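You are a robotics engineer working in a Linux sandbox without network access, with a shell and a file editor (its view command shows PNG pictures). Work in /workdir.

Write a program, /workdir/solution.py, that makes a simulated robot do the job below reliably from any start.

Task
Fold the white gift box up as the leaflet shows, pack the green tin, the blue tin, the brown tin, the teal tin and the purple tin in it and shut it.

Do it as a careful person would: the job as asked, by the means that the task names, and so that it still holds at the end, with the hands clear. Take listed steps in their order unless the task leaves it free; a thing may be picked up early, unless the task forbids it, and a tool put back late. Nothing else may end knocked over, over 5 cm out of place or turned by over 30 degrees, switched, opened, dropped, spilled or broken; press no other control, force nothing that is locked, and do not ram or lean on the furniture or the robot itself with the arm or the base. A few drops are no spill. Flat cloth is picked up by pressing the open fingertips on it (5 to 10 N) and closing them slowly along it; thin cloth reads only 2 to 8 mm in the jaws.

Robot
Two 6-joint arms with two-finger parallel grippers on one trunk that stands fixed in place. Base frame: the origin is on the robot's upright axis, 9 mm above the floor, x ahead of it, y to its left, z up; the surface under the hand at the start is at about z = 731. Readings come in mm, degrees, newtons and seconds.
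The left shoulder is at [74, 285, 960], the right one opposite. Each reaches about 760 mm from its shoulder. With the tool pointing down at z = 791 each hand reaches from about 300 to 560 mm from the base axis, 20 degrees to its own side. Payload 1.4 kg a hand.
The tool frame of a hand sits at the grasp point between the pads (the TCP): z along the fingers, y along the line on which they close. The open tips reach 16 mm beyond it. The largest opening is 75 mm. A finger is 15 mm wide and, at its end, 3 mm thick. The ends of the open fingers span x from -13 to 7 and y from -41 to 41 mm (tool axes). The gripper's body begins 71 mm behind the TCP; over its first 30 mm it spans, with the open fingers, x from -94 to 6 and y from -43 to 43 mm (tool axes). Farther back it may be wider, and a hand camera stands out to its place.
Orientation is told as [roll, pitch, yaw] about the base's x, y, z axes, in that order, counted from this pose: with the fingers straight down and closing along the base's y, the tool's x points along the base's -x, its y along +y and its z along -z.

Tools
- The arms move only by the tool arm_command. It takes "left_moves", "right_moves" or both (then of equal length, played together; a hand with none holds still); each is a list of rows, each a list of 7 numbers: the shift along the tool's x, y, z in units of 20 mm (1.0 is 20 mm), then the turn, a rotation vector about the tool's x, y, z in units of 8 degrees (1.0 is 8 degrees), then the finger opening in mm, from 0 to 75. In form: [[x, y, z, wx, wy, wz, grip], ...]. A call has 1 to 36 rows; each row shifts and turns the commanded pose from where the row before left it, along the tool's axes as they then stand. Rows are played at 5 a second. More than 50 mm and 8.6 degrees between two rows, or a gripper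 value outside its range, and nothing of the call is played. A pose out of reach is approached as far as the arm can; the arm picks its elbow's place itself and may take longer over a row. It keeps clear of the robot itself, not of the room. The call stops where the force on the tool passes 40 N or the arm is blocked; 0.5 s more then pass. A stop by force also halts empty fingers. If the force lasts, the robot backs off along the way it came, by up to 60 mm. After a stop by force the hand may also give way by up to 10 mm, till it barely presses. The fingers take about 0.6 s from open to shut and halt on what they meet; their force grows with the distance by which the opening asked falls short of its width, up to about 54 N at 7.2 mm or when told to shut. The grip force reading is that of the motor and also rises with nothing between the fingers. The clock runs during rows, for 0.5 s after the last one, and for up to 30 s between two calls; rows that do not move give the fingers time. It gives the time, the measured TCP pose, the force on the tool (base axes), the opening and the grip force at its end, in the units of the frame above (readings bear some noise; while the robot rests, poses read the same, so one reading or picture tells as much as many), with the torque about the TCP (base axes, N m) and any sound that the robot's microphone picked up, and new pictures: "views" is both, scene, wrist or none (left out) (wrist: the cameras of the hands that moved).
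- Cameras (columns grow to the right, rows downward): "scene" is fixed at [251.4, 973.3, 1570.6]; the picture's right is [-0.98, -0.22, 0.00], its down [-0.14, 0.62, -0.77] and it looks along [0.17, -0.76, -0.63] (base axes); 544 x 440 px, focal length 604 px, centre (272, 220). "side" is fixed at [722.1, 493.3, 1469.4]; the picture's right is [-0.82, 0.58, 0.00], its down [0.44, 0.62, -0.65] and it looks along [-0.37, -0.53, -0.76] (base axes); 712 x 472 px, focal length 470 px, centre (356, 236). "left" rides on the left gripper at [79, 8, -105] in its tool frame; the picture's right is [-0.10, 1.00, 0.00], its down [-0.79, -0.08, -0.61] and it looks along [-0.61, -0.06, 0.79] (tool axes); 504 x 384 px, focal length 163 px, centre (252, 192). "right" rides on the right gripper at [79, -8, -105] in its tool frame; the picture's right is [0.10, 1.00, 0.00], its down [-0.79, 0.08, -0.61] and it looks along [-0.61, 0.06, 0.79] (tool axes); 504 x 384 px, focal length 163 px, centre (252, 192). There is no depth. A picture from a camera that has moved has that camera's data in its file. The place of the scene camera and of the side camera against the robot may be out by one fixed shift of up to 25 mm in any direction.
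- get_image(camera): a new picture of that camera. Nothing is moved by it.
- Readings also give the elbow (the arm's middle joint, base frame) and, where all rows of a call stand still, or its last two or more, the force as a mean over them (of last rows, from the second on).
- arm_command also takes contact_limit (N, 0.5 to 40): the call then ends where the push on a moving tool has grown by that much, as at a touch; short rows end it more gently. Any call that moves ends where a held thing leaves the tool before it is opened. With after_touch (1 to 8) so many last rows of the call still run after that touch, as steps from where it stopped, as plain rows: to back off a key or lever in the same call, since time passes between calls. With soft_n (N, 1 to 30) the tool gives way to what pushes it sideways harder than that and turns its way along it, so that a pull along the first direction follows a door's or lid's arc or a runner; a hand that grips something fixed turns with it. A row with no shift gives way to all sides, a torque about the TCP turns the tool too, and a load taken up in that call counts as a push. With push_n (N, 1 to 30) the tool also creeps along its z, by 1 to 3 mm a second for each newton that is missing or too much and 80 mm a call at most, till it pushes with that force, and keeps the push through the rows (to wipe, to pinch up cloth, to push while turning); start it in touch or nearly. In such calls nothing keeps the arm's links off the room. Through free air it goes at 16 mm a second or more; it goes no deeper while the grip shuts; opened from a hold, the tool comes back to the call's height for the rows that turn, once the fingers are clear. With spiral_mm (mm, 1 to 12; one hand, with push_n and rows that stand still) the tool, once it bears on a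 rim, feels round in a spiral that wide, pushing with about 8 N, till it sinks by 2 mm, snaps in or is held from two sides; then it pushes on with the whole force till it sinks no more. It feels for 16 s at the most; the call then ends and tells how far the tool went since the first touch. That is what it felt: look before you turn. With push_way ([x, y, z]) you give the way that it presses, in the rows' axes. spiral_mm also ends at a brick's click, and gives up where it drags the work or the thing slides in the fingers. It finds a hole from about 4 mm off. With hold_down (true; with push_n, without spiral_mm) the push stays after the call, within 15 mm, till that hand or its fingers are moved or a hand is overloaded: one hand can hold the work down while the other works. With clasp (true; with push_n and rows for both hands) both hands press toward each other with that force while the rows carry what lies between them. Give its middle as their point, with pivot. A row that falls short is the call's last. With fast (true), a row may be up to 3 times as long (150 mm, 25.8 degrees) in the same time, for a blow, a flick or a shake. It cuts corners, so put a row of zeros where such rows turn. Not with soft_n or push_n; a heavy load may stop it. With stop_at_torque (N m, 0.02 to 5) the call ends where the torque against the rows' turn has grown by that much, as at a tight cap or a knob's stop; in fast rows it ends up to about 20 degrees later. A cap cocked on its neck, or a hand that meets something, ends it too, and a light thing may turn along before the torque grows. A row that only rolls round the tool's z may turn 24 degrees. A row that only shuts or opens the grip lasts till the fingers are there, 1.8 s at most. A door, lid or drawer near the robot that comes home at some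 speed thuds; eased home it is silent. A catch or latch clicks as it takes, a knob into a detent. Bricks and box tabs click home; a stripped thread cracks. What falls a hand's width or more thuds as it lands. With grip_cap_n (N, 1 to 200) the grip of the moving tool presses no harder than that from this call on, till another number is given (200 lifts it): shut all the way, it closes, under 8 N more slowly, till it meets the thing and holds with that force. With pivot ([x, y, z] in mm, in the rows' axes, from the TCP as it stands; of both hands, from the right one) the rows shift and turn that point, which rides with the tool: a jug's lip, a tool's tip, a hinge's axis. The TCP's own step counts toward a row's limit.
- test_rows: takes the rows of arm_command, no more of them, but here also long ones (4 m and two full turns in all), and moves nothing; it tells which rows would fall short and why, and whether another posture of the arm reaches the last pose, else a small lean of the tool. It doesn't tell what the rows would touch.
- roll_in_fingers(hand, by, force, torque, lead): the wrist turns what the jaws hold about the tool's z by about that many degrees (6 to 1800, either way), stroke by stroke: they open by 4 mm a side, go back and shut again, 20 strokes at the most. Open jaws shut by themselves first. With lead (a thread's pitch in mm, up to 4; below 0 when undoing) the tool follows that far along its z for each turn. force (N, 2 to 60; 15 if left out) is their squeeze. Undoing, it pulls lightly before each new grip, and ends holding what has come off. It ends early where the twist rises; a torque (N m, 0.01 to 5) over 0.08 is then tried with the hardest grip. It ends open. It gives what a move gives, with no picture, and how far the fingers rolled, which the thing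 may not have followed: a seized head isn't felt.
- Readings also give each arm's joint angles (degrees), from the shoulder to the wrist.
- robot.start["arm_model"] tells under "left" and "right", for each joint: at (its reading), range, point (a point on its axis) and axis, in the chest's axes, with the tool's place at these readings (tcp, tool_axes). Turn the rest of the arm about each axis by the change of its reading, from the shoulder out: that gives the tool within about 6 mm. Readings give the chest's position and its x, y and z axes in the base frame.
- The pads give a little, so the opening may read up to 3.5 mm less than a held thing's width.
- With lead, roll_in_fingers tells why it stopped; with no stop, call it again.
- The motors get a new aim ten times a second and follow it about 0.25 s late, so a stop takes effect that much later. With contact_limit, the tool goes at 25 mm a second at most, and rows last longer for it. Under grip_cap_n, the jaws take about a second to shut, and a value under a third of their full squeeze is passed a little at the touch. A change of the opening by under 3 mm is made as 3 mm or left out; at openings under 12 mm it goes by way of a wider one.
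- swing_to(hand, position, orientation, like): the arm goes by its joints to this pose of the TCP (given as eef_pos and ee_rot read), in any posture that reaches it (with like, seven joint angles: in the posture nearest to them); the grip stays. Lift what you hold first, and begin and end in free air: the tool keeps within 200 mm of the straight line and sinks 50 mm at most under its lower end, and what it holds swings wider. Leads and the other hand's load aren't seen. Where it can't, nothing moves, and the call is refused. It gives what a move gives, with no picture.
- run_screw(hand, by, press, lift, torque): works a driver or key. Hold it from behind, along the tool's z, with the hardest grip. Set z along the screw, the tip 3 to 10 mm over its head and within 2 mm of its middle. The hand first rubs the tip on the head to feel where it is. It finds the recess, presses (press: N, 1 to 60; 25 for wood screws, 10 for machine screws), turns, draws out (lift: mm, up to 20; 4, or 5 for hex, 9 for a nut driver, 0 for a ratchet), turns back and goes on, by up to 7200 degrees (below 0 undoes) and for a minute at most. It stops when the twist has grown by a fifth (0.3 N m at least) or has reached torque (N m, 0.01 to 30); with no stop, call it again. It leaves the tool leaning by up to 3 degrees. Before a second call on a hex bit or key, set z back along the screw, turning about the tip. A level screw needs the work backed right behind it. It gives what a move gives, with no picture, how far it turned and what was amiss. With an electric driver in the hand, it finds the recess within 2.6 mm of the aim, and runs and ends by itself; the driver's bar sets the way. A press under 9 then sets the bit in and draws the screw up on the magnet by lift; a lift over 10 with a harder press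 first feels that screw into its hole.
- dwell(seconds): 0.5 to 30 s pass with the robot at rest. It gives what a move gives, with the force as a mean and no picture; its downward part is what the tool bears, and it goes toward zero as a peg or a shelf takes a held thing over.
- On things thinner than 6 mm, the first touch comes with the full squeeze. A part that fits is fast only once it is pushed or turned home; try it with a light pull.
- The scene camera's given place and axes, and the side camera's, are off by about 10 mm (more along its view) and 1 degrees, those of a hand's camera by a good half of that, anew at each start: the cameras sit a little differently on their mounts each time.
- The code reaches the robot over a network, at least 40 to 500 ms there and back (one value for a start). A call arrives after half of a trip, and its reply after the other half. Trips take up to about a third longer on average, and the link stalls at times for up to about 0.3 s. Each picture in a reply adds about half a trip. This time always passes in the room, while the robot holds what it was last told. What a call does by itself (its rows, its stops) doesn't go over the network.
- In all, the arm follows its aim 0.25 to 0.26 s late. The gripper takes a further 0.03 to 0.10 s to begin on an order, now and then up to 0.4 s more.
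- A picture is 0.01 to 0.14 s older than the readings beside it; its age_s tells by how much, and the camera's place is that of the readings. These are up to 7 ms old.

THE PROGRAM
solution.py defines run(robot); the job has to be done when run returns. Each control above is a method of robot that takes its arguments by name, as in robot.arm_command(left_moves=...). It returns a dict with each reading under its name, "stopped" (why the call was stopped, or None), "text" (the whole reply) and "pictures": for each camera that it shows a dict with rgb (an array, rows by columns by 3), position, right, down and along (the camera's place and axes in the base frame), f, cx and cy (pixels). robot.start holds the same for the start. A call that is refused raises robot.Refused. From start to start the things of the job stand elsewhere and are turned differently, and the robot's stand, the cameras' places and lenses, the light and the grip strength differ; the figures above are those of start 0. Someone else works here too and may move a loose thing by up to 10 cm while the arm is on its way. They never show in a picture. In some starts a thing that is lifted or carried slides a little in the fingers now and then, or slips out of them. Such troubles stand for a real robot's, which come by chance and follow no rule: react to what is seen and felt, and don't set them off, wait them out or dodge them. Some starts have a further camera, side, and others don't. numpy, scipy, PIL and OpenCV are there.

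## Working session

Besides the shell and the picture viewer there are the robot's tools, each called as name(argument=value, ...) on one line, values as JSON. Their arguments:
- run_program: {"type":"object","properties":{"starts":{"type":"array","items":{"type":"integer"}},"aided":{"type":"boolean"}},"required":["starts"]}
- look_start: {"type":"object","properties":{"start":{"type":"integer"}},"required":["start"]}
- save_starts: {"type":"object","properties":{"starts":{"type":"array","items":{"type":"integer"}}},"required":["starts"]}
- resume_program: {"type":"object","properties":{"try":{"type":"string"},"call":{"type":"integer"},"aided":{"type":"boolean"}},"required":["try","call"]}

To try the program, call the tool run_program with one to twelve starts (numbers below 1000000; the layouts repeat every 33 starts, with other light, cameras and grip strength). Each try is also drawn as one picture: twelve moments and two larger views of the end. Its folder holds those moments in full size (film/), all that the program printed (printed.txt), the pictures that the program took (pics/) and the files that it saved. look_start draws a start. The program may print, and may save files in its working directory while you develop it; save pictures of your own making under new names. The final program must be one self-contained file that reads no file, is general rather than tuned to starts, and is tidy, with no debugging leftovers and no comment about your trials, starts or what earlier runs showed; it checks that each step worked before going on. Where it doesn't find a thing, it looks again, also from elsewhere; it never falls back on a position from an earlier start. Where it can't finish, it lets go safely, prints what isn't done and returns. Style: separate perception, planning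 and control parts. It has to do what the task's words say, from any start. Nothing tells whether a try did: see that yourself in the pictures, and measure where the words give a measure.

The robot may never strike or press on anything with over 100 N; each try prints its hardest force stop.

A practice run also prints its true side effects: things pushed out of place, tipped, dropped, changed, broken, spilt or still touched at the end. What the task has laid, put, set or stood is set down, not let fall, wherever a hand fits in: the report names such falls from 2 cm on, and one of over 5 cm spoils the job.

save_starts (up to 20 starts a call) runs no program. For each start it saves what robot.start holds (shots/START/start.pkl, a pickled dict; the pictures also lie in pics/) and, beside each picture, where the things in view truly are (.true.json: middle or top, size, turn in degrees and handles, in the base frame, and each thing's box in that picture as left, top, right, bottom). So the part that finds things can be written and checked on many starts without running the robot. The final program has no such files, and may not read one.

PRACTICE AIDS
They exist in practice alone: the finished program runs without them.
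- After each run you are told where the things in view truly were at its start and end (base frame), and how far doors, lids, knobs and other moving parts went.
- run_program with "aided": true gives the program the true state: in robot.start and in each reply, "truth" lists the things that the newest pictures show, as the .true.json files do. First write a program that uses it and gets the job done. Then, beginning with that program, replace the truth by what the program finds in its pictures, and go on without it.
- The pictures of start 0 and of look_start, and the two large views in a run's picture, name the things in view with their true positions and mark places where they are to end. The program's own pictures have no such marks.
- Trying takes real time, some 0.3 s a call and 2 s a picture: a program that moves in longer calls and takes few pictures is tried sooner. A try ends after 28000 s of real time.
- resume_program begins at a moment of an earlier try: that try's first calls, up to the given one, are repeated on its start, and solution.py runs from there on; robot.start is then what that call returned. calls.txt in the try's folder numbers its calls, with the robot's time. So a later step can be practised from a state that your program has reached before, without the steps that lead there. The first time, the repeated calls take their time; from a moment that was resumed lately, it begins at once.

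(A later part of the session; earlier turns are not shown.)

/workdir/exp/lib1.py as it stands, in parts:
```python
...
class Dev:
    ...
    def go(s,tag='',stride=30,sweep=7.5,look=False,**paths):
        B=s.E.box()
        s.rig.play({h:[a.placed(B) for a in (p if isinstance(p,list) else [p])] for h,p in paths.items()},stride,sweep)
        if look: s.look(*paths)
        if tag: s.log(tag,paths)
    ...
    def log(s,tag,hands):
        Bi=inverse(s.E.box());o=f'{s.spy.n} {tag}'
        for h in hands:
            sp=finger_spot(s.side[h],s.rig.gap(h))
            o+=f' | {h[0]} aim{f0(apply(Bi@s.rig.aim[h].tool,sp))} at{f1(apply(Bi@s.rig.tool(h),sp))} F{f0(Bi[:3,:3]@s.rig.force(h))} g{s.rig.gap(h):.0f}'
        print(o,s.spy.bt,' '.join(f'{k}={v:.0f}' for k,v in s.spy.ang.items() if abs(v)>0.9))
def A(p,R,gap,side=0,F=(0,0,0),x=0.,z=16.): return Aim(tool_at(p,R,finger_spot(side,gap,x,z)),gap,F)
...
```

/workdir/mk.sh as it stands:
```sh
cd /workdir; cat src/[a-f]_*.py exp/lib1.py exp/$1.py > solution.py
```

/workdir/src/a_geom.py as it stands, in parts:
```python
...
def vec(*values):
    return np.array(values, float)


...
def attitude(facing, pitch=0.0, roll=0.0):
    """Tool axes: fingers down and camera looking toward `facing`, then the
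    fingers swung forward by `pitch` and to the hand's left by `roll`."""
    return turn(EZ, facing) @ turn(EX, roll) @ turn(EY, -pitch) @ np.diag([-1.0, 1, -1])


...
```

```bash
cd /workdir && cat src/d_see.py
```

```text
# ---------------------------------------------------------------------------
# Perception
# ---------------------------------------------------------------------------

class View:
    """One picture with its lens and the arm readings that go with it."""

    def __init__(self, name, picture, joints, gaps):
        self.name, self.joints, self.gaps = name, joints, gaps
        self.rgb = np.asarray(picture["rgb"], np.uint8)
        self.stated = camera_pose(picture)
        self.focal = picture["f"]
        self.centre = vec(picture["cx"], picture["cy"]) - 0.5
        self.grey = cv2.GaussianBlur(self.rgb.astype(np.float32) @ np.float32([0.55, 0.4, 0.05]), (0, 0), 0.7)

    def project(self, points):
        return self.centre + self.focal * points[..., :2] / np.maximum(points[..., 2:], 1.0)

    def rays(self, pixels):
        flat = (np.asarray(pixels, float) - self.centre) / self.focal
        return np.concatenate([flat, np.ones_like(flat[..., :1])], -1)

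    def shows(self, points, border=3):
        pixels = self.project(points)
        size = self.grey.shape[::-1]
        return (points[..., 2] > 15) & ((pixels > border) & (pixels < np.subtract(size, border + 1))).all(-1)

    def normal_rates(self, points, normals):
        """Pixels moved along each picture normal per mm that a point moves (camera axes)."""
        depth = points[:, 2:]
        return self.focal / depth * np.c_[normals, -(normals * points[:, :2] / depth).sum(1)]


def sample(image, pixels, how=cv2.INTER_LINEAR):
    pixels = np.clip(pixels, -1e4, 1e4).astype(np.float32)
    flat = pixels.reshape(len(pixels), -1, 2)
    values = cv2.remap(image, flat[..., 0], flat[..., 1], how, borderMode=cv2.BORDER_REPLICATE)
    return values.reshape(pixels.shape[:-1] + image.shape[2:])


def nearest_steps(grey, pixels, normals, spread, either_way):
    """Offset along each normal of the likeliest step from bright to dark, and its contrast."""
    reach = int(min(30, np.ceil(2.5 * spread.max()))) + 2
    offsets = np.arange(-reach - 2, reach + 3)
    along = np.c_[-normals[:, 1], normals[:, 0]][:, None]
    line = pixels[:, None] + offsets[:, None] * normals[:, None]
    profile = sum(sample(grey, line + shift * along) for shift in (-1.5, 0, 1.5)) / 3
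    drop = profile[:, :-2] - profile[:, 2:]
    drop = np.where(either_way[:, None], np.abs(drop), drop)
    before, here, after = drop[:, :-2], drop[:, 1:-1], drop[:, 2:]
    contrast = np.maximum(here, 0) / (np.maximum(profile[:, :-4], profile[:, 4:]) + 15)
    merit = np.sqrt(np.minimum(contrast, 0.3)) * np.exp(-0.5 * (offsets[2:-2] / (1.5 * spread[:, None] + 1)) ** 2)
    rows, best = np.arange(len(pixels)), np.argmax(merit * (here >= before) * (here >= after), 1)
    a, b, c = before[rows, best], here[rows, best], after[rows, best]
    return offsets[best + 2] + np.clip(0.5 * (a - c) / (a - 2 * b + c - 1e-6), -1, 1), contrast[rows, best]


def robust_step(rates, misses, weights, tolerance, prior_information, current):
    """One Gauss-Newton step that lets outliers fade; gives the step and the information."""
    step = np.zeros(len(current))
    for widen in (2.0, 1.4, 1.0, 1.0):
        fade = 1 / (1 + ((misses - rates @ step) / (widen * tolerance)) ** 2) ** 2
        weighted = rates.T * (weights * fade)
        information = weighted @ rates + prior_information
        step = np.linalg.solve(information, weighted @ misses - prior_information @ current)
    return step, information


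class BoxEdges:
    """Points along the cut edges and creases of the blank, and which of them a camera sees."""

    SPACING, GRID, CORNER = 5.0, 2.0, vec(-140, -195)

    def __init__(self):
        self.names = list(PANELS)
        rows = []
        for index, panel in enumerate(PANELS.values()):
            for edge in panel.free_edges:
                rows += self._along(panel.outline[edge], panel.outline[edge + 1], index, False)
            if panel.parent:
                rows += self._along(panel.outline[-1], panel.outline[0], index, True)
        for x0, x1, y0, y1 in SLOTS:
            rows += self._along(vec(x1 - 2, y0, CARD / 2), vec(x0 + 2, y0, CARD / 2), 0, False)
            rows += self._along(vec(x0 + 2, y1, CARD / 2), vec(x1 - 2, y1, CARD / 2), 0, False)
        self.points, self.outward, self.panel, self.crease = (np.array(column) for column in zip(*rows))
        self.parent = np.array([self.names.index(p.parent or "floor") for p in PANELS.values()])
        self.carries = np.eye(len(self.names), dtype=bool)
        for index in range(1, len(self.names)):
            self.carries[index] |= self.carries[self.parent[index]]
        self.labels = np.full((int(560 * self.GRID), int(280 * self.GRID)), 255, np.uint8)
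        for index, panel in enumerate(PANELS.values()):
            cv2.fillPoly(self.labels, [self._cells(panel.outline)], index)
        for x0, x1, y0, y1 in SLOTS:
            cv2.fillPoly(self.labels, [self._cells(np.array([(x0, y0), (x1, y0), (x1, y1), (x0, y1)]))], 255)

    def _along(self, a, b, index, crease):
        count = max(1, round(np.linalg.norm(b - a) / self.SPACING))
        return [(a + (k + 0.5) / count * (b - a), np.cross(unit(b - a), EZ), index, crease) for k in range(count)]

    def _cells(self, points):
        cells = np.round((points[..., :2] - self.CORNER) * self.GRID)
        return np.clip(cells, 0, np.subtract(self.labels.shape[::-1], 1)).astype(np.int32)

    def hits(self, frames, eye, points):
        """For each panel and ray from the eye through a point: how far behind the point they meet."""
        rays = unit(points - eye)
        origins = np.einsum("pji,pj->pi", frames[:, :3, :3], eye - frames[:, :3, 3])
        local = rays @ frames[:, :3, :3]
        depth = (CARD / 2 - origins[:, 2:]) / np.where(np.abs(local[..., 2]) < 1e-6, 1e-6, local[..., 2])
        cells = self._cells(origins[:, None] + depth[..., None] * local)
        met = (self.labels[cells[..., 1], cells[..., 0]] == np.arange(len(frames))[:, None]) & (depth > 0)
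        return np.where(met, depth - np.linalg.norm(points - eye, axis=1), np.inf)

    def visible(self, frames, eye, chosen=slice(None)):
        """Index, place and outward direction of the points in sight; the card's half thickness
        as a vector where its cut face shows; and whether more card lies behind them."""
        index = np.arange(len(self.points))[chosen]
        panel, crease = self.panel[index], self.crease[index]
        own, parent = frames[panel], frames[self.parent[panel]]
        points = np.einsum("nij,nj->ni", own[:, :3, :3], self.points[index]) + own[:, :3, 3]
        outward = np.einsum("nij,nj->ni", own[:, :3, :3], self.outward[index])
        face, parent_face = own[:, :3, 2], parent[:, :3, 2]
        to_eye = unit(eye - points)
        facing, parent_facing = (face * to_eye).sum(1), (parent_face * to_eye).sum(1)
        aside = unit(np.cross(np.cross(face, outward), to_eye))
        aside *= np.sign((aside * outward).sum(1))[:, None]
        cut_shows = ((outward * to_eye).sum(1) > 0) & ~crease
        ridge = crease & (facing * parent_facing < 0)
        near = np.sign(facing)[:, None] * face * CARD / 2
        bend = (face * parent_face).sum(1)
        corner = (near + np.sign(parent_facing)[:, None] * parent_face * CARD / 2) / np.maximum(1 + bend, 0.7)[:, None]
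        points = points + np.where(ridge[:, None], aside * CARD * 0.43,
                                   np.where(crease[:, None], corner, near * ~cut_shows[:, None]))
        depth = self.hits(frames, eye, points + aside * np.where(cut_shows, 2.5, 1.2)[:, None])
        columns = np.arange(len(index))
        depth[panel, columns] = np.inf
        depth[self.parent[panel[crease]], columns[crease]] = np.inf
        depth = depth.min(0)
        keep = (depth > np.where(crease, -1, 4)) & ~(crease & (bend > 0.9))
        on_card = np.isfinite(depth) | (crease & ~ridge)
        return index[keep], points[keep], aside[keep], (near * cut_shows[:, None])[keep], on_card[keep]


class Estimator:
    """A Kalman filter over the box's place and creases and the errors of the arms and cameras,
    fed by the edges of the box in the pictures."""

    PLAY = vec(0.2, 0.15, 0.25, 0.6, 0.5, 0.4)
    ROCK = vec(0.3, 0.15, 0.15)
    FINGER_OUTLINE = np.array([(7.1, 23.4, -57), (7, 21.6, -49.2), (6.6, 6.4, -12), (6.3, 1.8, 14.6),
                               (6.3, 0, 14.6), (-7.6, 0, 14.6), (-17.6, 0, 4), (-39.4, 0, -30)])

    def __init__(self, arms):
        self.arms, self.edges = arms, BoxEdges()
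        self.blocks, means, spreads = {}, [], []
        parts = [("place", np.zeros(4), np.ones(4)), ("rock", np.zeros(3), self.ROCK),
                 ("angles", np.zeros(len(CREASES)), np.full(len(CREASES), 0.05))]
        for name in HANDS:
            parts += [((name, "offset"), np.zeros(6), vec(1.3, 0.8, 0.9, 2.3, 2.3, 1.5)),
                      ((name, "sag"), vec(0, 0.03, 0.15, 0.3, 0.3, 0), vec(0.01, 0.06, 0.15, 0.3, 0.4, 0.01)),
                      ((name, "play"), np.zeros(6), self.PLAY),
                      ((name, "slack"), np.zeros(3), np.full(3, 2.0)),
                      ((name, "mount"), np.zeros(6), vec(3, 3, 6, 0.45, 0.45, 0.45))]
        parts += [((name, "mount"), np.zeros(6), vec(13, 13, 18, 0.8, 0.8, 0.8)) for name in ("scene", "side")]
        for key, mean, spread in parts:
            self.blocks[key] = np.arange(len(means), len(means) + len(mean))
            means += list(mean)
            spreads += list(spread)
        self.state, self.covariance = np.array(means), np.diag(np.square(spreads))
        self.clutter = np.zeros((0, 4))

    def part(self, key, state=None):
        return (self.state if state is None else state)[self.blocks[key]]

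    def reset(self, indices, values, spreads):
        self.covariance[indices, :] = self.covariance[:, indices] = 0
        self.covariance[indices, indices] = np.square(spreads)
        self.state[indices] = values

    def box(self, state=None):
        """The box's axes as it lies flat on the bench."""
        x, y, z, yaw = self.part("place", state)
        return pose(turn(EZ, yaw), (x, y, z))

    def angles(self):
        return dict(zip(CREASES, self.part("angles")))

    def angle_spread(self, name):
        index = self.blocks["angles"][CREASES.index(name)]
        return np.sqrt(self.covariance[index, index])

    def expect_angle(self, name, degrees, spread):
        self.reset(self.blocks["angles"][CREASES.index(name)], degrees, spread)

    def expect_shift(self, millimetres, degrees, box=None):
        indices = self.blocks["place"][[0, 1, 3]]
        self.covariance[indices, indices] += np.square([millimetres, millimetres, degrees])
        if box is not None:
            self.state[indices] = box[0, 3], box[1, 3], azimuth(box[:3, 0])

    def arm_moved(self, name, joint_travel):
        indices = self.blocks[name, "play"]
        kept = 0.9 * np.exp(-joint_travel / 40)
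        self.state[indices] *= kept
        self.covariance[indices, :] *= kept
        self.covariance[:, indices] *= kept
        self.covariance[indices, indices] += (1 - kept ** 2) * self.PLAY ** 2

    def joint_error(self, name, joints, state=None):
        return (self.part((name, "offset"), state) + self.part((name, "play"), state)
                + self.part((name, "sag"), state) * self.arms[name].weight_torques(joints))

    def tool(self, name, joints, state=None):
        """Where a tool truly is at these joint readings."""
        tool = self.arms[name].chain(joints + self.joint_error(name, joints, state))[0]
        return tool @ pose(None, self.part((name, "slack"), state))

    def readings_for(self, name, tool):
        """The joint readings at which a tool truly stands at this pose."""
        joints = self.arms[name].solve(tool @ pose(None, -self.part((name, "slack"))))[0]
        return joints - self.joint_error(name, joints)

    def mount(self, name, state=None):
        return self.arms[name].camera @ twist(self.part((name, "mount"), state))

    def camera(self, view, state=None):
        if view.name in HANDS:
            return self.tool(view.name, view.joints[view.name], state) @ self.mount(view.name, state)
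        return view.stated @ twist(self.part((view.name, "mount"), state))

    def _camera_in_box(self, view, state=None):
        return inverse(self.box(state) @ twist(np.r_[0, 0, self.part("rock", state), 0])) @ self.camera(view, state)

    def hidden(self, view):
        """Mask of the pixels that the robot or a tin covers."""
        mask = np.zeros(view.grey.shape, np.uint8)
        to_camera = inverse(self.camera(view))
        spheres = [self.clutter]
        for name in HANDS:
            if name == view.name:
                mask |= self._own_hand(view)
            else:
                centres, radii = self.arms[name].hull(self.tool(name, view.joints[name]), view.gaps[name])
                spheres.append(np.c_[centres, radii + 5])
        spheres = np.vstack(spheres)
        centres = apply(to_camera, spheres[:, :3])
        rows, columns = mask.shape
        rays = unit(view.rays(np.stack(np.meshgrid(np.arange(2, columns, 4), np.arange(2, rows, 4)), -1)))
        grazing = np.sqrt(np.maximum((centres ** 2).sum(1) - spheres[:, 3] ** 2, 1))
        covered = (rays @ centres.T > grazing).any(-1).astype(np.uint8)
        return mask | cv2.resize(covered, (columns, rows), interpolation=cv2.INTER_NEAREST)

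    def _own_hand(self, view):
        mask = np.zeros(view.grey.shape, np.uint8)
        opening = (0, view.gaps[view.name] / 2, 0)
        tip = np.array([(7, 0, 16), (-8, 0, 16), (7, 2, 16), (7, 7, -12), (7, 0, -12), (-30, 0, -12)]) + opening
        root = np.array([(7, 7, -12), (-30, 0, -12), (7, 23, -49), (7, 25, -62), (7, 0, -62),
                         (-85, 0, -52), (-85, 24, -66)]) + opening
        body = np.array([(x, y, z) for x in (7, -94) for y in (-45, 45) for z in (-58, -85)]
                        + [(-15, y, -150) for y in (-30, 30)])
        for piece in (tip, root, tip * (1, -1, 1), root * (1, -1, 1), body):
            pixels = view.project(apply(inverse(self.mount(view.name)), piece))
            cv2.fillConvexPoly(mask, cv2.convexHull(pixels.astype(np.int32)), 1)
        return cv2.dilate(mask, np.ones((9, 9), np.uint8))

    def see_fingers(self, view):
        """Find how a hand's camera sits on its mount from the outline of its fingers."""
        points, along = [], []
        for edge, count in enumerate((5, 12, 12, 2, 0, 6, 8)):
            a, b = self.FINGER_OUTLINE[edge:edge + 2] + (0, view.gaps[view.name] / 2, 0)
            points += [a + (k + 0.5) / count * (b - a) for k in range(count)]
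            along += [unit(b - a)] * count
        points = np.vstack([points, np.multiply(points, (1, -1, 1))])
        along = np.vstack([along, np.multiply(along, (-1, 1, -1))])
        indices = self.blocks[view.name, "mount"]
        prior = self.covariance[np.ix_(indices, indices)] + np.diag(np.square([0.2, 0.2, 0.4, 0.03, 0.03, 0.1]))
        change = np.zeros(6)
        for spread in (6, 4, 3, 2, 1.2, 0.8, 0.6):
            to_camera = inverse(self.mount(view.name) @ twist(change))
            local = apply(to_camera, points)
            pixels = view.project(local)
            normals = unit(view.project(apply(to_camera, points + 0.1 * along)) - pixels)[:, ::-1] * (1, -1)
            misses, contrast = nearest_steps(view.grey, pixels, normals, np.full(len(pixels), spread),
                                             np.zeros(len(pixels), bool))
            rate = view.normal_rates(local, normals)
            step, information = robust_step(-np.c_[rate, np.radians(np.cross(local, rate))], misses,
                                            (contrast > 0.08) / spread ** 2, spread, np.linalg.inv(prior), change)
            change += step
        quality = np.mean((np.abs(misses) < 1) & (contrast > 0.08))
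        if quality > 0.6:
            self._absorb(np.eye(len(self.state))[indices], prior, change, information)
        return quality

    def _absorb(self, rates, prior, change, information):
        gain = self.covariance @ rates.T @ np.linalg.inv(prior)
        self.state += gain @ change
        self.covariance -= gain @ (prior - np.linalg.inv(information)) @ gain.T
        self.covariance = (self.covariance + self.covariance.T) / 2

    def _view_rates(self, view, camera):
        """How the camera's pose against the box, and the creases, follow from the state."""
        rates = np.zeros((6 + len(CREASES), len(self.state)))
        rates[6:, self.blocks["angles"]] = np.eye(len(CREASES))
        for key, indices in self.blocks.items():
            if key in ("place", "rock") or key[0] == view.name:
                for index in indices:
                    state = self.state.copy()
                    state[index] += 0.01
                    moved = self._camera_in_box(view, state)
                    rates[:6, index] = np.r_[apply(inverse(camera), moved[:3, 3]), rotation_between(camera, moved)] / 0.01
        return rates

    def _outline(self, view, hidden, camera, angles, chosen=slice(None)):
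        """The box's edge points in a picture, as the model has them."""
        frames = np.array(list(panel_frames(dict(zip(CREASES, angles))).values()))
        index, points, aside, thickness, on_card = self.edges.visible(frames, camera[:3, 3], chosen)
        to_camera = inverse(camera)
        keep = view.shows(apply(to_camera, points))
        cells = np.round(view.project(apply(to_camera, points[keep]))).astype(int)
        keep[keep] = hidden[cells[:, 1], cells[:, 0]] == 0
        local = apply(to_camera, points[keep])
        normals = unit((aside[keep] @ camera[:3, :3])[:, :2])
        rate = view.normal_rates(local, normals)
        return SimpleNamespace(frames=frames, panel=self.edges.panel[index[keep]], points=points[keep], local=local,
                               pixels=view.project(local), normals=normals, rate=rate, on_card=on_card[keep],
                               crease=self.edges.crease[index[keep]],
                               band=np.abs((rate * (thickness[keep] @ camera[:3, :3])).sum(1)))

    def _outline_rates(self, outline, camera):
        columns = [-outline.rate, -np.radians(np.cross(outline.local, outline.rate))]
        rate = outline.rate @ camera[:3, :3].T
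        for index, name in enumerate(CREASES, 1):
            frame, panel = outline.frames[index], PANELS[name]
            motion = np.cross(frame[:3, :3] @ panel.axis, outline.points - apply(frame, panel.hinge))
            columns.append(np.radians((motion * rate).sum(1)) * self.edges.carries[outline.panel, index])
        return np.column_stack(columns)

    def see_box(self, view):
        """Fit the box to a picture and take the result in; gives the share of edges that fit."""
        hidden, start = self.hidden(view), self._camera_in_box(view)
        rates = self._view_rates(view, start)
        noise = np.r_[0.4, 0.4, 0.6, 0.1, 0.1, 0.1, np.minimum(1.0, [self.angle_spread(n) for n in CREASES])]
        prior = rates @ self.covariance @ rates.T + np.diag(noise ** 2)
        change = np.zeros(len(prior))
        for narrowing in (1.0, 0.7, 0.45, 0.28, 0.15, 0.07, 0.03, 0.0):
            camera = start @ twist(change[:6])
            outline = self._outline(view, hidden, camera, self.part("angles") + change[6:])
            if len(outline.pixels) < 25:
                return 0.0
            slopes = self._outline_rates(outline, camera)
            spread = np.minimum(narrowing * np.sqrt(((slopes @ prior) * slopes).sum(1)), 14) + 0.6 + 0.4 * outline.band
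            misses, contrast = nearest_steps(view.grey, outline.pixels, outline.normals, spread, outline.on_card)
            misses -= 0.6 * np.clip(misses, -outline.band, outline.band)
            trust = np.clip(contrast / np.where(outline.on_card, 0.06, 0.12) - 0.3, 0, 1) / (1 + outline.on_card)
            step, information = robust_step(slopes, misses, 0.5 * trust / spread ** 2, spread,
                                            np.linalg.inv(prior), change)
            change += step
        fits = (np.abs(misses) < 1.2 + 0.4 * outline.band) & (trust > 0.1)
        quality = np.average(fits, weights=np.where(outline.on_card, 0.2, 1))
        self.last = (view, hidden, outline, fits)  # DEV
        if quality > 0.45:
            self._absorb(rates, prior, change, information)
        return quality
```

```bash
cd /workdir && cat src/f_ctl.py exp/lib1.py exp/e3.py dev.py mont.py last.sh
```

```text
# ---------------------------------------------------------------------------
# Control
# ---------------------------------------------------------------------------

class Trouble(Exception):
    """A step can't be carried out."""


class Aim:
    """Where a tool truly is to be, its opening, and the force it is to push with."""

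    def __init__(self, tool, gap, force=(0, 0, 0)):
        self.tool, self.gap, self.force = tool, gap, np.asarray(force, float)

    def toward(self, other, share):
        return Aim(blend(self.tool, other.tool, share), self.gap + share * (other.gap - self.gap),
                   self.force + share * (other.force - self.force))

    def placed(self, frame):
        return Aim(frame @ self.tool, self.gap, frame[:3, :3] @ self.force)


class Rig:
    """Turns aims into rows, making up for the arms' errors, friction and softness."""

    STIFFNESS = np.radians([80, 80, 80, 40, 12, 12])
    FRICTION = vec(0.15, 0.4, 0.38, 0.25, 0.27, 0.25)

    def __init__(self, robot):
        self.robot, self.reply = robot, robot.start
        self.arms = {name: ArmModel(name, robot.start) for name in HANDS}
        self.estimator = Estimator(self.arms)
        self.commanded = {name: tool_reading(self.reply, name) for name in HANDS}
        self.lag = {name: np.zeros(6) for name in HANDS}
        self.trim = {name: np.zeros(6) for name in HANDS}
        self.aim = {name: Aim(self.tool(name), self.gap(name)) for name in HANDS}
        self.wanted = {name: self.joints(name) for name in HANDS}

    def joints(self, name):
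        return self.arms[name].solve(tool_reading(self.reply, name))[0]

    def tool(self, name):
        return self.estimator.tool(name, self.joints(name))

    def gap(self, name):
        return self.reply[name + "_finger_gap"]

    def force(self, name):
        return np.array(self.reply.get(name + "_mean force", self.reply[name + "_contact_force"]))

    def view(self, camera):
        pictures = self.reply.get("pictures") or {}
        if camera not in pictures:
            pictures = self.robot.get_image(camera=camera)["pictures"]
        return View(camera, pictures[camera], {name: self.joints(name) for name in HANDS},
                    {name: self.gap(name) for name in HANDS})

    def _command_for(self, name, aim):
        arm, joints = self.arms[name], self.estimator.readings_for(name, aim.tool)
        travel = joints - self.wanted[name]
        self.wanted[name] = joints
        self.lag[name] = np.clip(self.lag[name] + travel / 0.3, -1, 1)
        self.trim[name] *= np.exp(-np.abs(travel).max() / 10)
        push = arm.torques(joints, apply(aim.tool, (0, 0, FINGER_END)), aim.force) / self.STIFFNESS
        return arm.chain(joints + self.FRICTION * self.lag[name] + self.trim[name] + push)[0]

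    def _rows(self, aims):
        """Rows for each hand that lead to its next aim."""
        goals = {name: self._command_for(name, aim) for name, aim in aims.items()}
        count = max(steps_between(self.commanded[name], goal, 48, 8.4) for name, goal in goals.items())
        rows = [{} for _ in range(count)]
        for name, goal in goals.items():
            first = self.commanded[name]
            for k, row in enumerate(rows, 1):
                here, there = self.commanded[name], blend(first, goal, k / count)
                row[name] = [*(apply(inverse(here), there[:3, 3]) / 20).tolist(),
                             *(rotation_between(here, there) / 8).tolist(), float(np.clip(aims[name].gap, 0, OPEN))]
                self.commanded[name] = there
        return rows

    def play(self, paths, stride=30.0, sweep=7.5):
        """Lead each hand through its aims, at most `stride` mm and `sweep` degrees a row."""
        rows = []
        for leg in range(max(map(len, paths.values()))):
            ends = {name: path[min(leg, len(path) - 1)] for name, path in paths.items()}
            count = max(max(steps_between(self.aim[name].tool, end.tool, stride, sweep),
                            int(np.ceil(abs(end.gap - self.aim[name].gap) / max(stride, 4)))) for name, end in ends.items())
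            for k in range(1, count + 1):
                rows += self._rows({name: self.aim[name].toward(end, k / count) for name, end in ends.items()})
            self.aim.update(ends)
        for first in range(0, len(rows), 36):
            before = {name: self.joints(name) for name in paths}
            self.reply = self.robot.arm_command(
                **{name + "_moves": [row[name] for row in rows[first:first + 36]] for name in paths})
            for name in paths:
                self.estimator.arm_moved(name, np.abs(self.joints(name) - before[name]).max())
            if self.reply["stopped"] or "out of reach" in self.reply["text"]:
                for name in paths:
                    self.commanded[name] = tool_reading(self.reply, name)
                    self.aim[name] = Aim(self.tool(name), self.aim[name].gap)
                raise Trouble(self.reply["stopped"] or "a pose was out of reach")

    def miss(self, name):
        return apply(self.aim[name].tool, (0, 0, FINGER_END)) - apply(self.tool(name), (0, 0, FINGER_END))

    def settle(self, name, tolerance=1.5, tries=3):
        """Take out what friction has left between a free hand and its aim."""
        for _ in range(tries):
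            if np.linalg.norm(self.miss(name)) < tolerance:
                return
            self.trim[name] += 0.7 * np.clip(self.wanted[name] - self.joints(name), -2, 2)
            self.play({name: [self.aim[name]]})

import time,pickle
np.set_printoptions(suppress=True,precision=1,linewidth=200)
TN={'left side':'side-','right side':'side+','left front ear':'front ear-','right front ear':'front ear+','left back ear':'back ear-','right back ear':'back ear+','front wall':'front','wall top':'rim','inner wall':'inner','back wall':'back','lid':'lid','left lid wing':'wing-','right lid wing':'wing+','lid flap':'flap'}
def f1(v): return '['+' '.join(f'{x:.1f}' for x in v)+']'
def f0(v): return '['+' '.join(f'{x:.0f}' for x in v)+']'
class Spy:
    def __init__(s,robot):
        s.r=robot;s.start=robot.start;s.Refused=robot.Refused;s.n=0;s.ang={};s.take(robot.start)
    def take(s,r):
        for t in r.get('truth',[]):
            if t['name']=='white gift box':
                s.B=pose(turn(EZ,t['yaw']),[*t['centre'][:2],t['foot_top_z'][0]]); s.bt=f0([*t['centre'],t['yaw'],t['tilt']])
            elif 'now' in t and t['name'][15:] in TN: s.ang[TN[t['name'][15:]]]=t['now']
    def __getattr__(s,k):
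        def f(**kw):
            r=getattr(s.r,k)(**kw);s.n+=1;s.take(r)
            extra=[l for l in r['text'].split('\n') if not l.startswith(('left_','right_','time_s','chest','left joints allow','right joints allow','taken'))]
            if extra: print('   !!',s.n,extra)
            return r
        return f
class Dev:
    def __init__(s,robot):
        s.spy=Spy(robot);s.rig=Rig(s.spy);s.E=E=s.rig.estimator;B=s.spy.B
        E.reset(E.blocks['place'],[*B[:3,3],azimuth(B[:3,0])],[2,2,2,1])
        s.side={h:0 for h in HANDS};s.views=[]
        for h in HANDS: E.see_fingers(s.rig.view(h));E.see_box(s.rig.view(h))
    def go(s,tag='',stride=30,sweep=7.5,look=False,**paths):
        B=s.E.box()
        s.rig.play({h:[a.placed(B) for a in (p if isinstance(p,list) else [p])] for h,p in paths.items()},stride,sweep)
        if look: s.look(*paths)
        if tag: s.log(tag,paths)
    def look(s,*hands):
        s.E.expect_shift(3,1.5,s.spy.B)
        for k,v in s.spy.ang.items():
            if abs(v)>.5 or abs(s.E.angles()[k])>.5: s.E.expect_angle(k,v,1.)
        for h in hands:
            v=s.rig.view(h);st=(s.E.state.copy(),s.E.covariance.copy());q=s.E.see_box(v);s.views.append((s.spy.n,{k:x for k,x in vars(v).items() if k!='grey'},dict(s.spy.ang),st,(s.E.state.copy(),s.E.covariance.copy())))
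            if q<.8: print('   quality',h,round(q,2))
    def log(s,tag,hands):
        Bi=inverse(s.E.box());o=f'{s.spy.n} {tag}'
        for h in hands:
            sp=finger_spot(s.side[h],s.rig.gap(h))
            o+=f' | {h[0]} aim{f0(apply(Bi@s.rig.aim[h].tool,sp))} at{f1(apply(Bi@s.rig.tool(h),sp))} F{f0(Bi[:3,:3]@s.rig.force(h))} g{s.rig.gap(h):.0f}'
        print(o,s.spy.bt,' '.join(f'{k}={v:.0f}' for k,v in s.spy.ang.items() if abs(v)>0.9))
def A(p,R,gap,side=0,F=(0,0,0),x=0.,z=16.): return Aim(tool_at(p,R,finger_spot(side,gap,x,z)),gap,F)
def run(robot):
    d=Dev(robot)
    try: exp(d)
    except Exception:
        import traceback; print(traceback.format_exc())
    pickle.dump((dict(robot.start),d.views),open('views.pkl','wb'))
    print(' '*3100+'.')
def exp(d):
    rig=d.rig;out=[]
    d.go('park',left=A([-40,330,170],attitude(0),75),right=A([-40,-330,170],attitude(0),75))
    for h,lst in (('left',[([-30,70],attitude(-50,30),0),([40,0],attitude(-40,0,30),0),([-30,200],attitude(20,10,-20),0),([0,50],attitude(-90,0,0),75)]),('right',[([0,0],attitude(50,30),0),([0,-50],attitude(60,0,-30),0),([0,-50],attitude(90,0,0),75)])):
        for p,R,g in lst:
            d.go('',**{h:A([*p,50],R,g)})
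            d.go('over',look=True,**{h:A([*p,15],R,g)},stride=12);rig.settle(h);d.log('settled',[h])
            for F in (2,8,16,8,0):
                d.go(f'press{F}',look=F in(2,16),stride=4,**{h:[A([*p,4],R,g,F=(0,0,-F))]*3})
                q=rig.joints(h);qc=rig.arms[h].solve(rig.commanded[h])[0]
                T=inverse(d.E.box())@rig.tool(h)
                print('      dq',f1(qc-q),'tau',np.round(rig.arms[h].torques(q,apply(rig.tool(h),(0,0,16)),-rig.force(h)),2).tolist(),'corners z',f1([apply(T,(x,s*(g/2+1.8),16))[2] for s in(1,-1) for x in(6.3,-7.6)]))
            d.go('',**{h:A([*p,50],R,g)})
        d.go('',**{h:A([-40,330 if h=='left' else -330,170],attitude(0),75)})
import pickle,sys,glob,json,time
for f in sorted(glob.glob('/workdir/src/*.py')): exec(compile(open(f).read(),f,'exec'))
np.set_printoptions(suppress=True,precision=1,linewidth=200)
def draw_last(E,k=2):
    v,hid,o,fits=E.last
    I=cv2.resize(v.rgb[...,::-1],None,fx=k,fy=k,interpolation=cv2.INTER_CUBIC)
    for p,f,c in zip(o.pixels,fits,o.on_card):
        cv2.circle(I,tuple(int(round(x)) for x in (p+.5)*k-.5),1,((255,200,0) if c else (0,255,0)) if f else ((255,0,255) if c else (0,0,255)),-1)
    return I
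def grid(ims,cols,out='/workdir/v/m.png'):
    h=max(i.shape[0] for i in ims);w=max(i.shape[1] for i in ims)
    W=np.zeros((h*-(-len(ims)//cols),w*cols,3),np.uint8)
    for k,i in enumerate(ims): W[k//cols*h:k//cols*h+i.shape[0],k%cols*w:k%cols*w+i.shape[1]]=i
    cv2.imwrite(out,W)
import sys
from PIL import Image, ImageDraw
# mont.py out cols scale files...
out,cols,sc=sys.argv[1],int(sys.argv[2]),float(sys.argv[3]); fs=sys.argv[4:]
ims=[Image.open(f).convert('RGB') for f in fs]
ims=[i.resize((int(i.width*sc),int(i.height*sc)),Image.LANCZOS) for i in ims]
w=max(i.width for i in ims);h=max(i.height for i in ims)
W=Image.new('RGB',(cols*w,-(-len(ims)//cols)*h))
for k,i in enumerate(ims):
    ImageDraw.Draw(i).text((2,2),fs[k].split('/')[-1],fill=(255,255,0)); W.paste(i,((k%cols)*w,(k//cols)*h))
W.save(out)
ls -d /workdir/runs/* | sort | tail -${1:-1}
```

View /workdir/start0/pics/000_side.png

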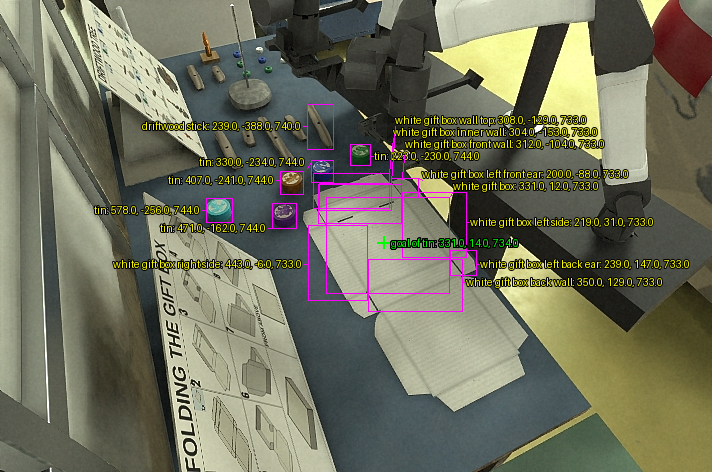

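```bash
cd /workdir && python3 -c "
import json,glob
for s in range(32):
    t=json.load(open(glob.glob(f'shots/{s}/pics/*side.true.json')[0]))
    t=t if isinstance(t,list) else t.get('things',t)
    b=[x for x in t if x['name']=='white gift box']
    tins=[x for x in t if x['name'].endswith(' tin')]
    print(s,[ (round(x['centre'][0]),round(x['centre'][1]),round(x['yaw'])) for x in b],[(round(x['centre'][0]),round(x['centre'][1])) for x in tins])
t=json.load(open(glob.glob(f'shots/0/pics/*side.true.json')[0]))
for x in t: print(x)
"; cat $(./last.sh)/printed.txt | head -20
```

```text
0 [(331, 12, -9)] []
1 [(359, 98, -25)] []
2 [(355, 39, -1)] []
3 [(254, 113, 38)] []
4 [(376, 1, 25)] []
5 [(378, 47, -2)] []
6 [(488, 249, 15)] []
7 [(283, 291, 39)] []
8 [(515, -77, -19)] []
9 [(447, 173, -11)] []
10 [(461, 123, 27)] []
11 [(278, 198, 47)] []
12 [(357, 147, -24)] []
13 [(396, 85, 10)] []
14 [(323, 41, 13)] []
15 [(464, 189, 3)] []
16 [(502, -14, 19)] []
17 [(397, 7, 1)] []
18 [(395, 252, 4)] []
19 [(509, -41, 22)] []
20 [(362, 14, 16)] []
21 [(487, -22, -10)] []
22 [(322, 139, 1)] []
23 [(328, 74, -9)] []
24 [(386, 190, -6)] []
25 [(487, 22, -2)] []
26 [(373, 61, 10)] []
27 [(392, 181, 9)] []
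28 [(487, 117, -6)] []
29 [(452, 29, 8)] []
30 [(332, 172, 26)] []
31 [(416, 241, 38)] []
time_s
things
1 park | l aim[-40 330 170] at[-40.8 330.1 169.1] F[-4 -1 -1] g75 | r aim[-40 -330 170] at[-39.5 -329.1 170.0] F[1 1 0] g75 [331 12 733 -9 0] 
4 over | l aim[-29 71 15] at[-29.4 74.5 14.6] F[-1 1 2] g0 [331 12 733 -9 0] 
6 settled | l aim[-29 71 15] at[-29.1 71.1 14.3] F[-1 0 0] g0 [331 12 733 -9 0] 
8 press2 | l aim[-30 70 4] at[-31.7 72.0 7.2] F[-3 3 8] g0 [331 12 733 -9 0] 
      dq [0.1 1.8 0.0 -0.6 -0.1 -0.0] tau [0.48, 1.68, -0.14, -0.28, -0.11, -0.0] corners z [4.0 11.0 4.0 11.0]
9 press8 | l aim[-30 70 4] at[-32.2 72.1 6.4] F[-4 4 16] g0 [331 12 733 -9 0] 
      dq [0.2 3.1 0.9 -0.0 0.4 0.0] tau [0.27, 3.81, 0.82, 0.02, 0.15, -0.05] corners z [3.3 10.2 3.3 10.2]
11 press16 | l aim[-30 70 4] at[-31.7 72.0 6.8] F[-4 4 24] g0 [331 12 733 -9 0] 
      dq [0.1 5.0 1.1 2.5 0.9 -0.3] tau [0.41, 6.18, 2.42, 0.76, 0.2, -0.02] corners z [3.6 10.7 3.6 10.7]
12 press8 | l aim[-30 70 4] at[-31.3 71.8 7.1] F[-4 3 15] g0 [331 12 733 -9 0] 
      dq [0.3 3.2 0.3 1.3 0.7 -0.1] tau [0.12, 3.75, 1.05, 0.2, 0.22, -0.06] corners z [3.9 10.9 3.9 10.9]
13 press0 | l aim[-30 70 4] at[-30.7 71.5 8.3] F[-1 1 4] g0 [331 12 733 -9 0] 
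      dq [0.4 1.6 -0.6 -0.2 0.2 0.0] tau [0.12, 0.98, 0.2, 0.0, 0.01, -0.01] corners z [5.1 12.1 5.1 12.2]
17 over | l aim[44 -1 15] at[39.2 -0.6 12.3] F[-1 1 0] g0 [331 12 733 -9 0] 
20 settled | l aim[44 -1 15] at[43.3 -0.9 13.9] F[-0 -0 -1] g0 [331 12 733 -9 0] 
22 press2 | l aim[39 -1 4] at[40.0 -0.0 5.0] F[2 -3 2] g0 [331 12 733 -9 0] 
      dq [0.0 0.7 0.5 -0.5 -0.7 -0.3] tau [-0.54, 1.37, 1.41, 0.68, -0.04, -0.0] corners z [5.9 5.9 4.1 4.1]
23 press8 | l aim[40 -0 4] at[38.8 -0.7 3.8] F[-0 2 6] g0 [331 12 733 -9 0] 
      dq [-0.2 2.2 1.2 -1.1 -3.0 0.3] tau [0.66, 2.08, 0.44, -0.75, -0.72, 0.2] corners z [4.7 4.7 2.9 2.9]
25 press16 | l aim[41 0 4] at[40.4 0.0 4.2] F[2 -1 12] g0 [331 12 733 -9 0] 
```

```bash
cd /workdir && cat >> exp/lib1.py <<'EOF'
LAY={0:(331,12),1:(359,98),2:(355,39),3:(254,113),4:(376,1),5:(378,47),6:(488,249),7:(283,291),8:(515,-77),9:(447,173),10:(461,123),11:(278,198),12:(357,147),13:(396,85),14:(323,41),15:(464,189),16:(502,-14),17:(397,7),18:(395,252),19:(509,-41),20:(362,14),21:(487,-22),22:(322,139),23:(328,74),24:(386,190),25:(487,22),26:(373,61),27:(392,181),28:(487,117),29:(452,29),30:(332,172),31:(416,241)}
def layout(d): return min(LAY,key=lambda k:np.linalg.norm(d.spy.B[:2,3]-LAY[k]))
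EOF
cat > exp/e4.py <<'EOF'
def exp(d):
    rig=d.rig
    pitch,roll,N={0:(0,10,4),2:(20,25,4),14:(0,25,7),23:(20,10,7)}[layout(d)]
    print('variant',pitch,roll,N)
    d.go('',left=A([-40,330,170],attitude(0),75),right=A([-40,-330,170],attitude(0),75))
    RH=attitude(-50,30)
    d.go('',left=A([-40,70,50],RH,0));d.go('',look=True,left=A([-40,70,15],RH,0,x=6.3),stride=12)
    d.go('hold',stride=4,left=[A([-40,70,4],RH,0,x=6.3,F=(0,0,-14))]*3)
    R=attitude(90,pitch,roll);g=60;d.side['right']=-1
    x=6.3 if pitch else 0
    def F(r,th,n=0,off=0):
        u=vec(np.cos(np.radians(th)),0,np.sin(np.radians(th)));w=vec(u[2],0,-u[0])
        return A(vec(91.5,-20,1.5)+r*u+off*w,R,g,side=-1,F=-n*u,x=x,z=17)
    d.go('',right=A([145,-20,60],R,g,side=-1,x=x),look=True)
    d.go('over',right=A([145,-20,12],R,g,side=-1,x=x),look=True,stride=12)
    d.go('down',right=[A([144,-20,0],R,g,side=-1,x=x,z=17,F=(0,0,-2))]*2,stride=4)
    d.go('in',right=[A([135,-20,0],R,g,side=-1,x=x,z=17,F=(-N,0,-2))]*3,stride=3,look=True)
    for th in (10,20,35,50):
        d.go(f'th{th}',right=[F(43.5,th-5,N,1.5),F(43.5,th,N,1.5)],stride=3,look=th==20)
    for th in (70,90,70,50,30,10,50,90,110,130,110,90,70,50):
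        d.go(f'th{th}',right=[F(33,th,0,1.5)],stride=4,look=th in(90,130))
    rig.robot.dwell(seconds=20);d.log('wait',['right'])
EOF
./mk.sh e4
```

```text
(no output)
```

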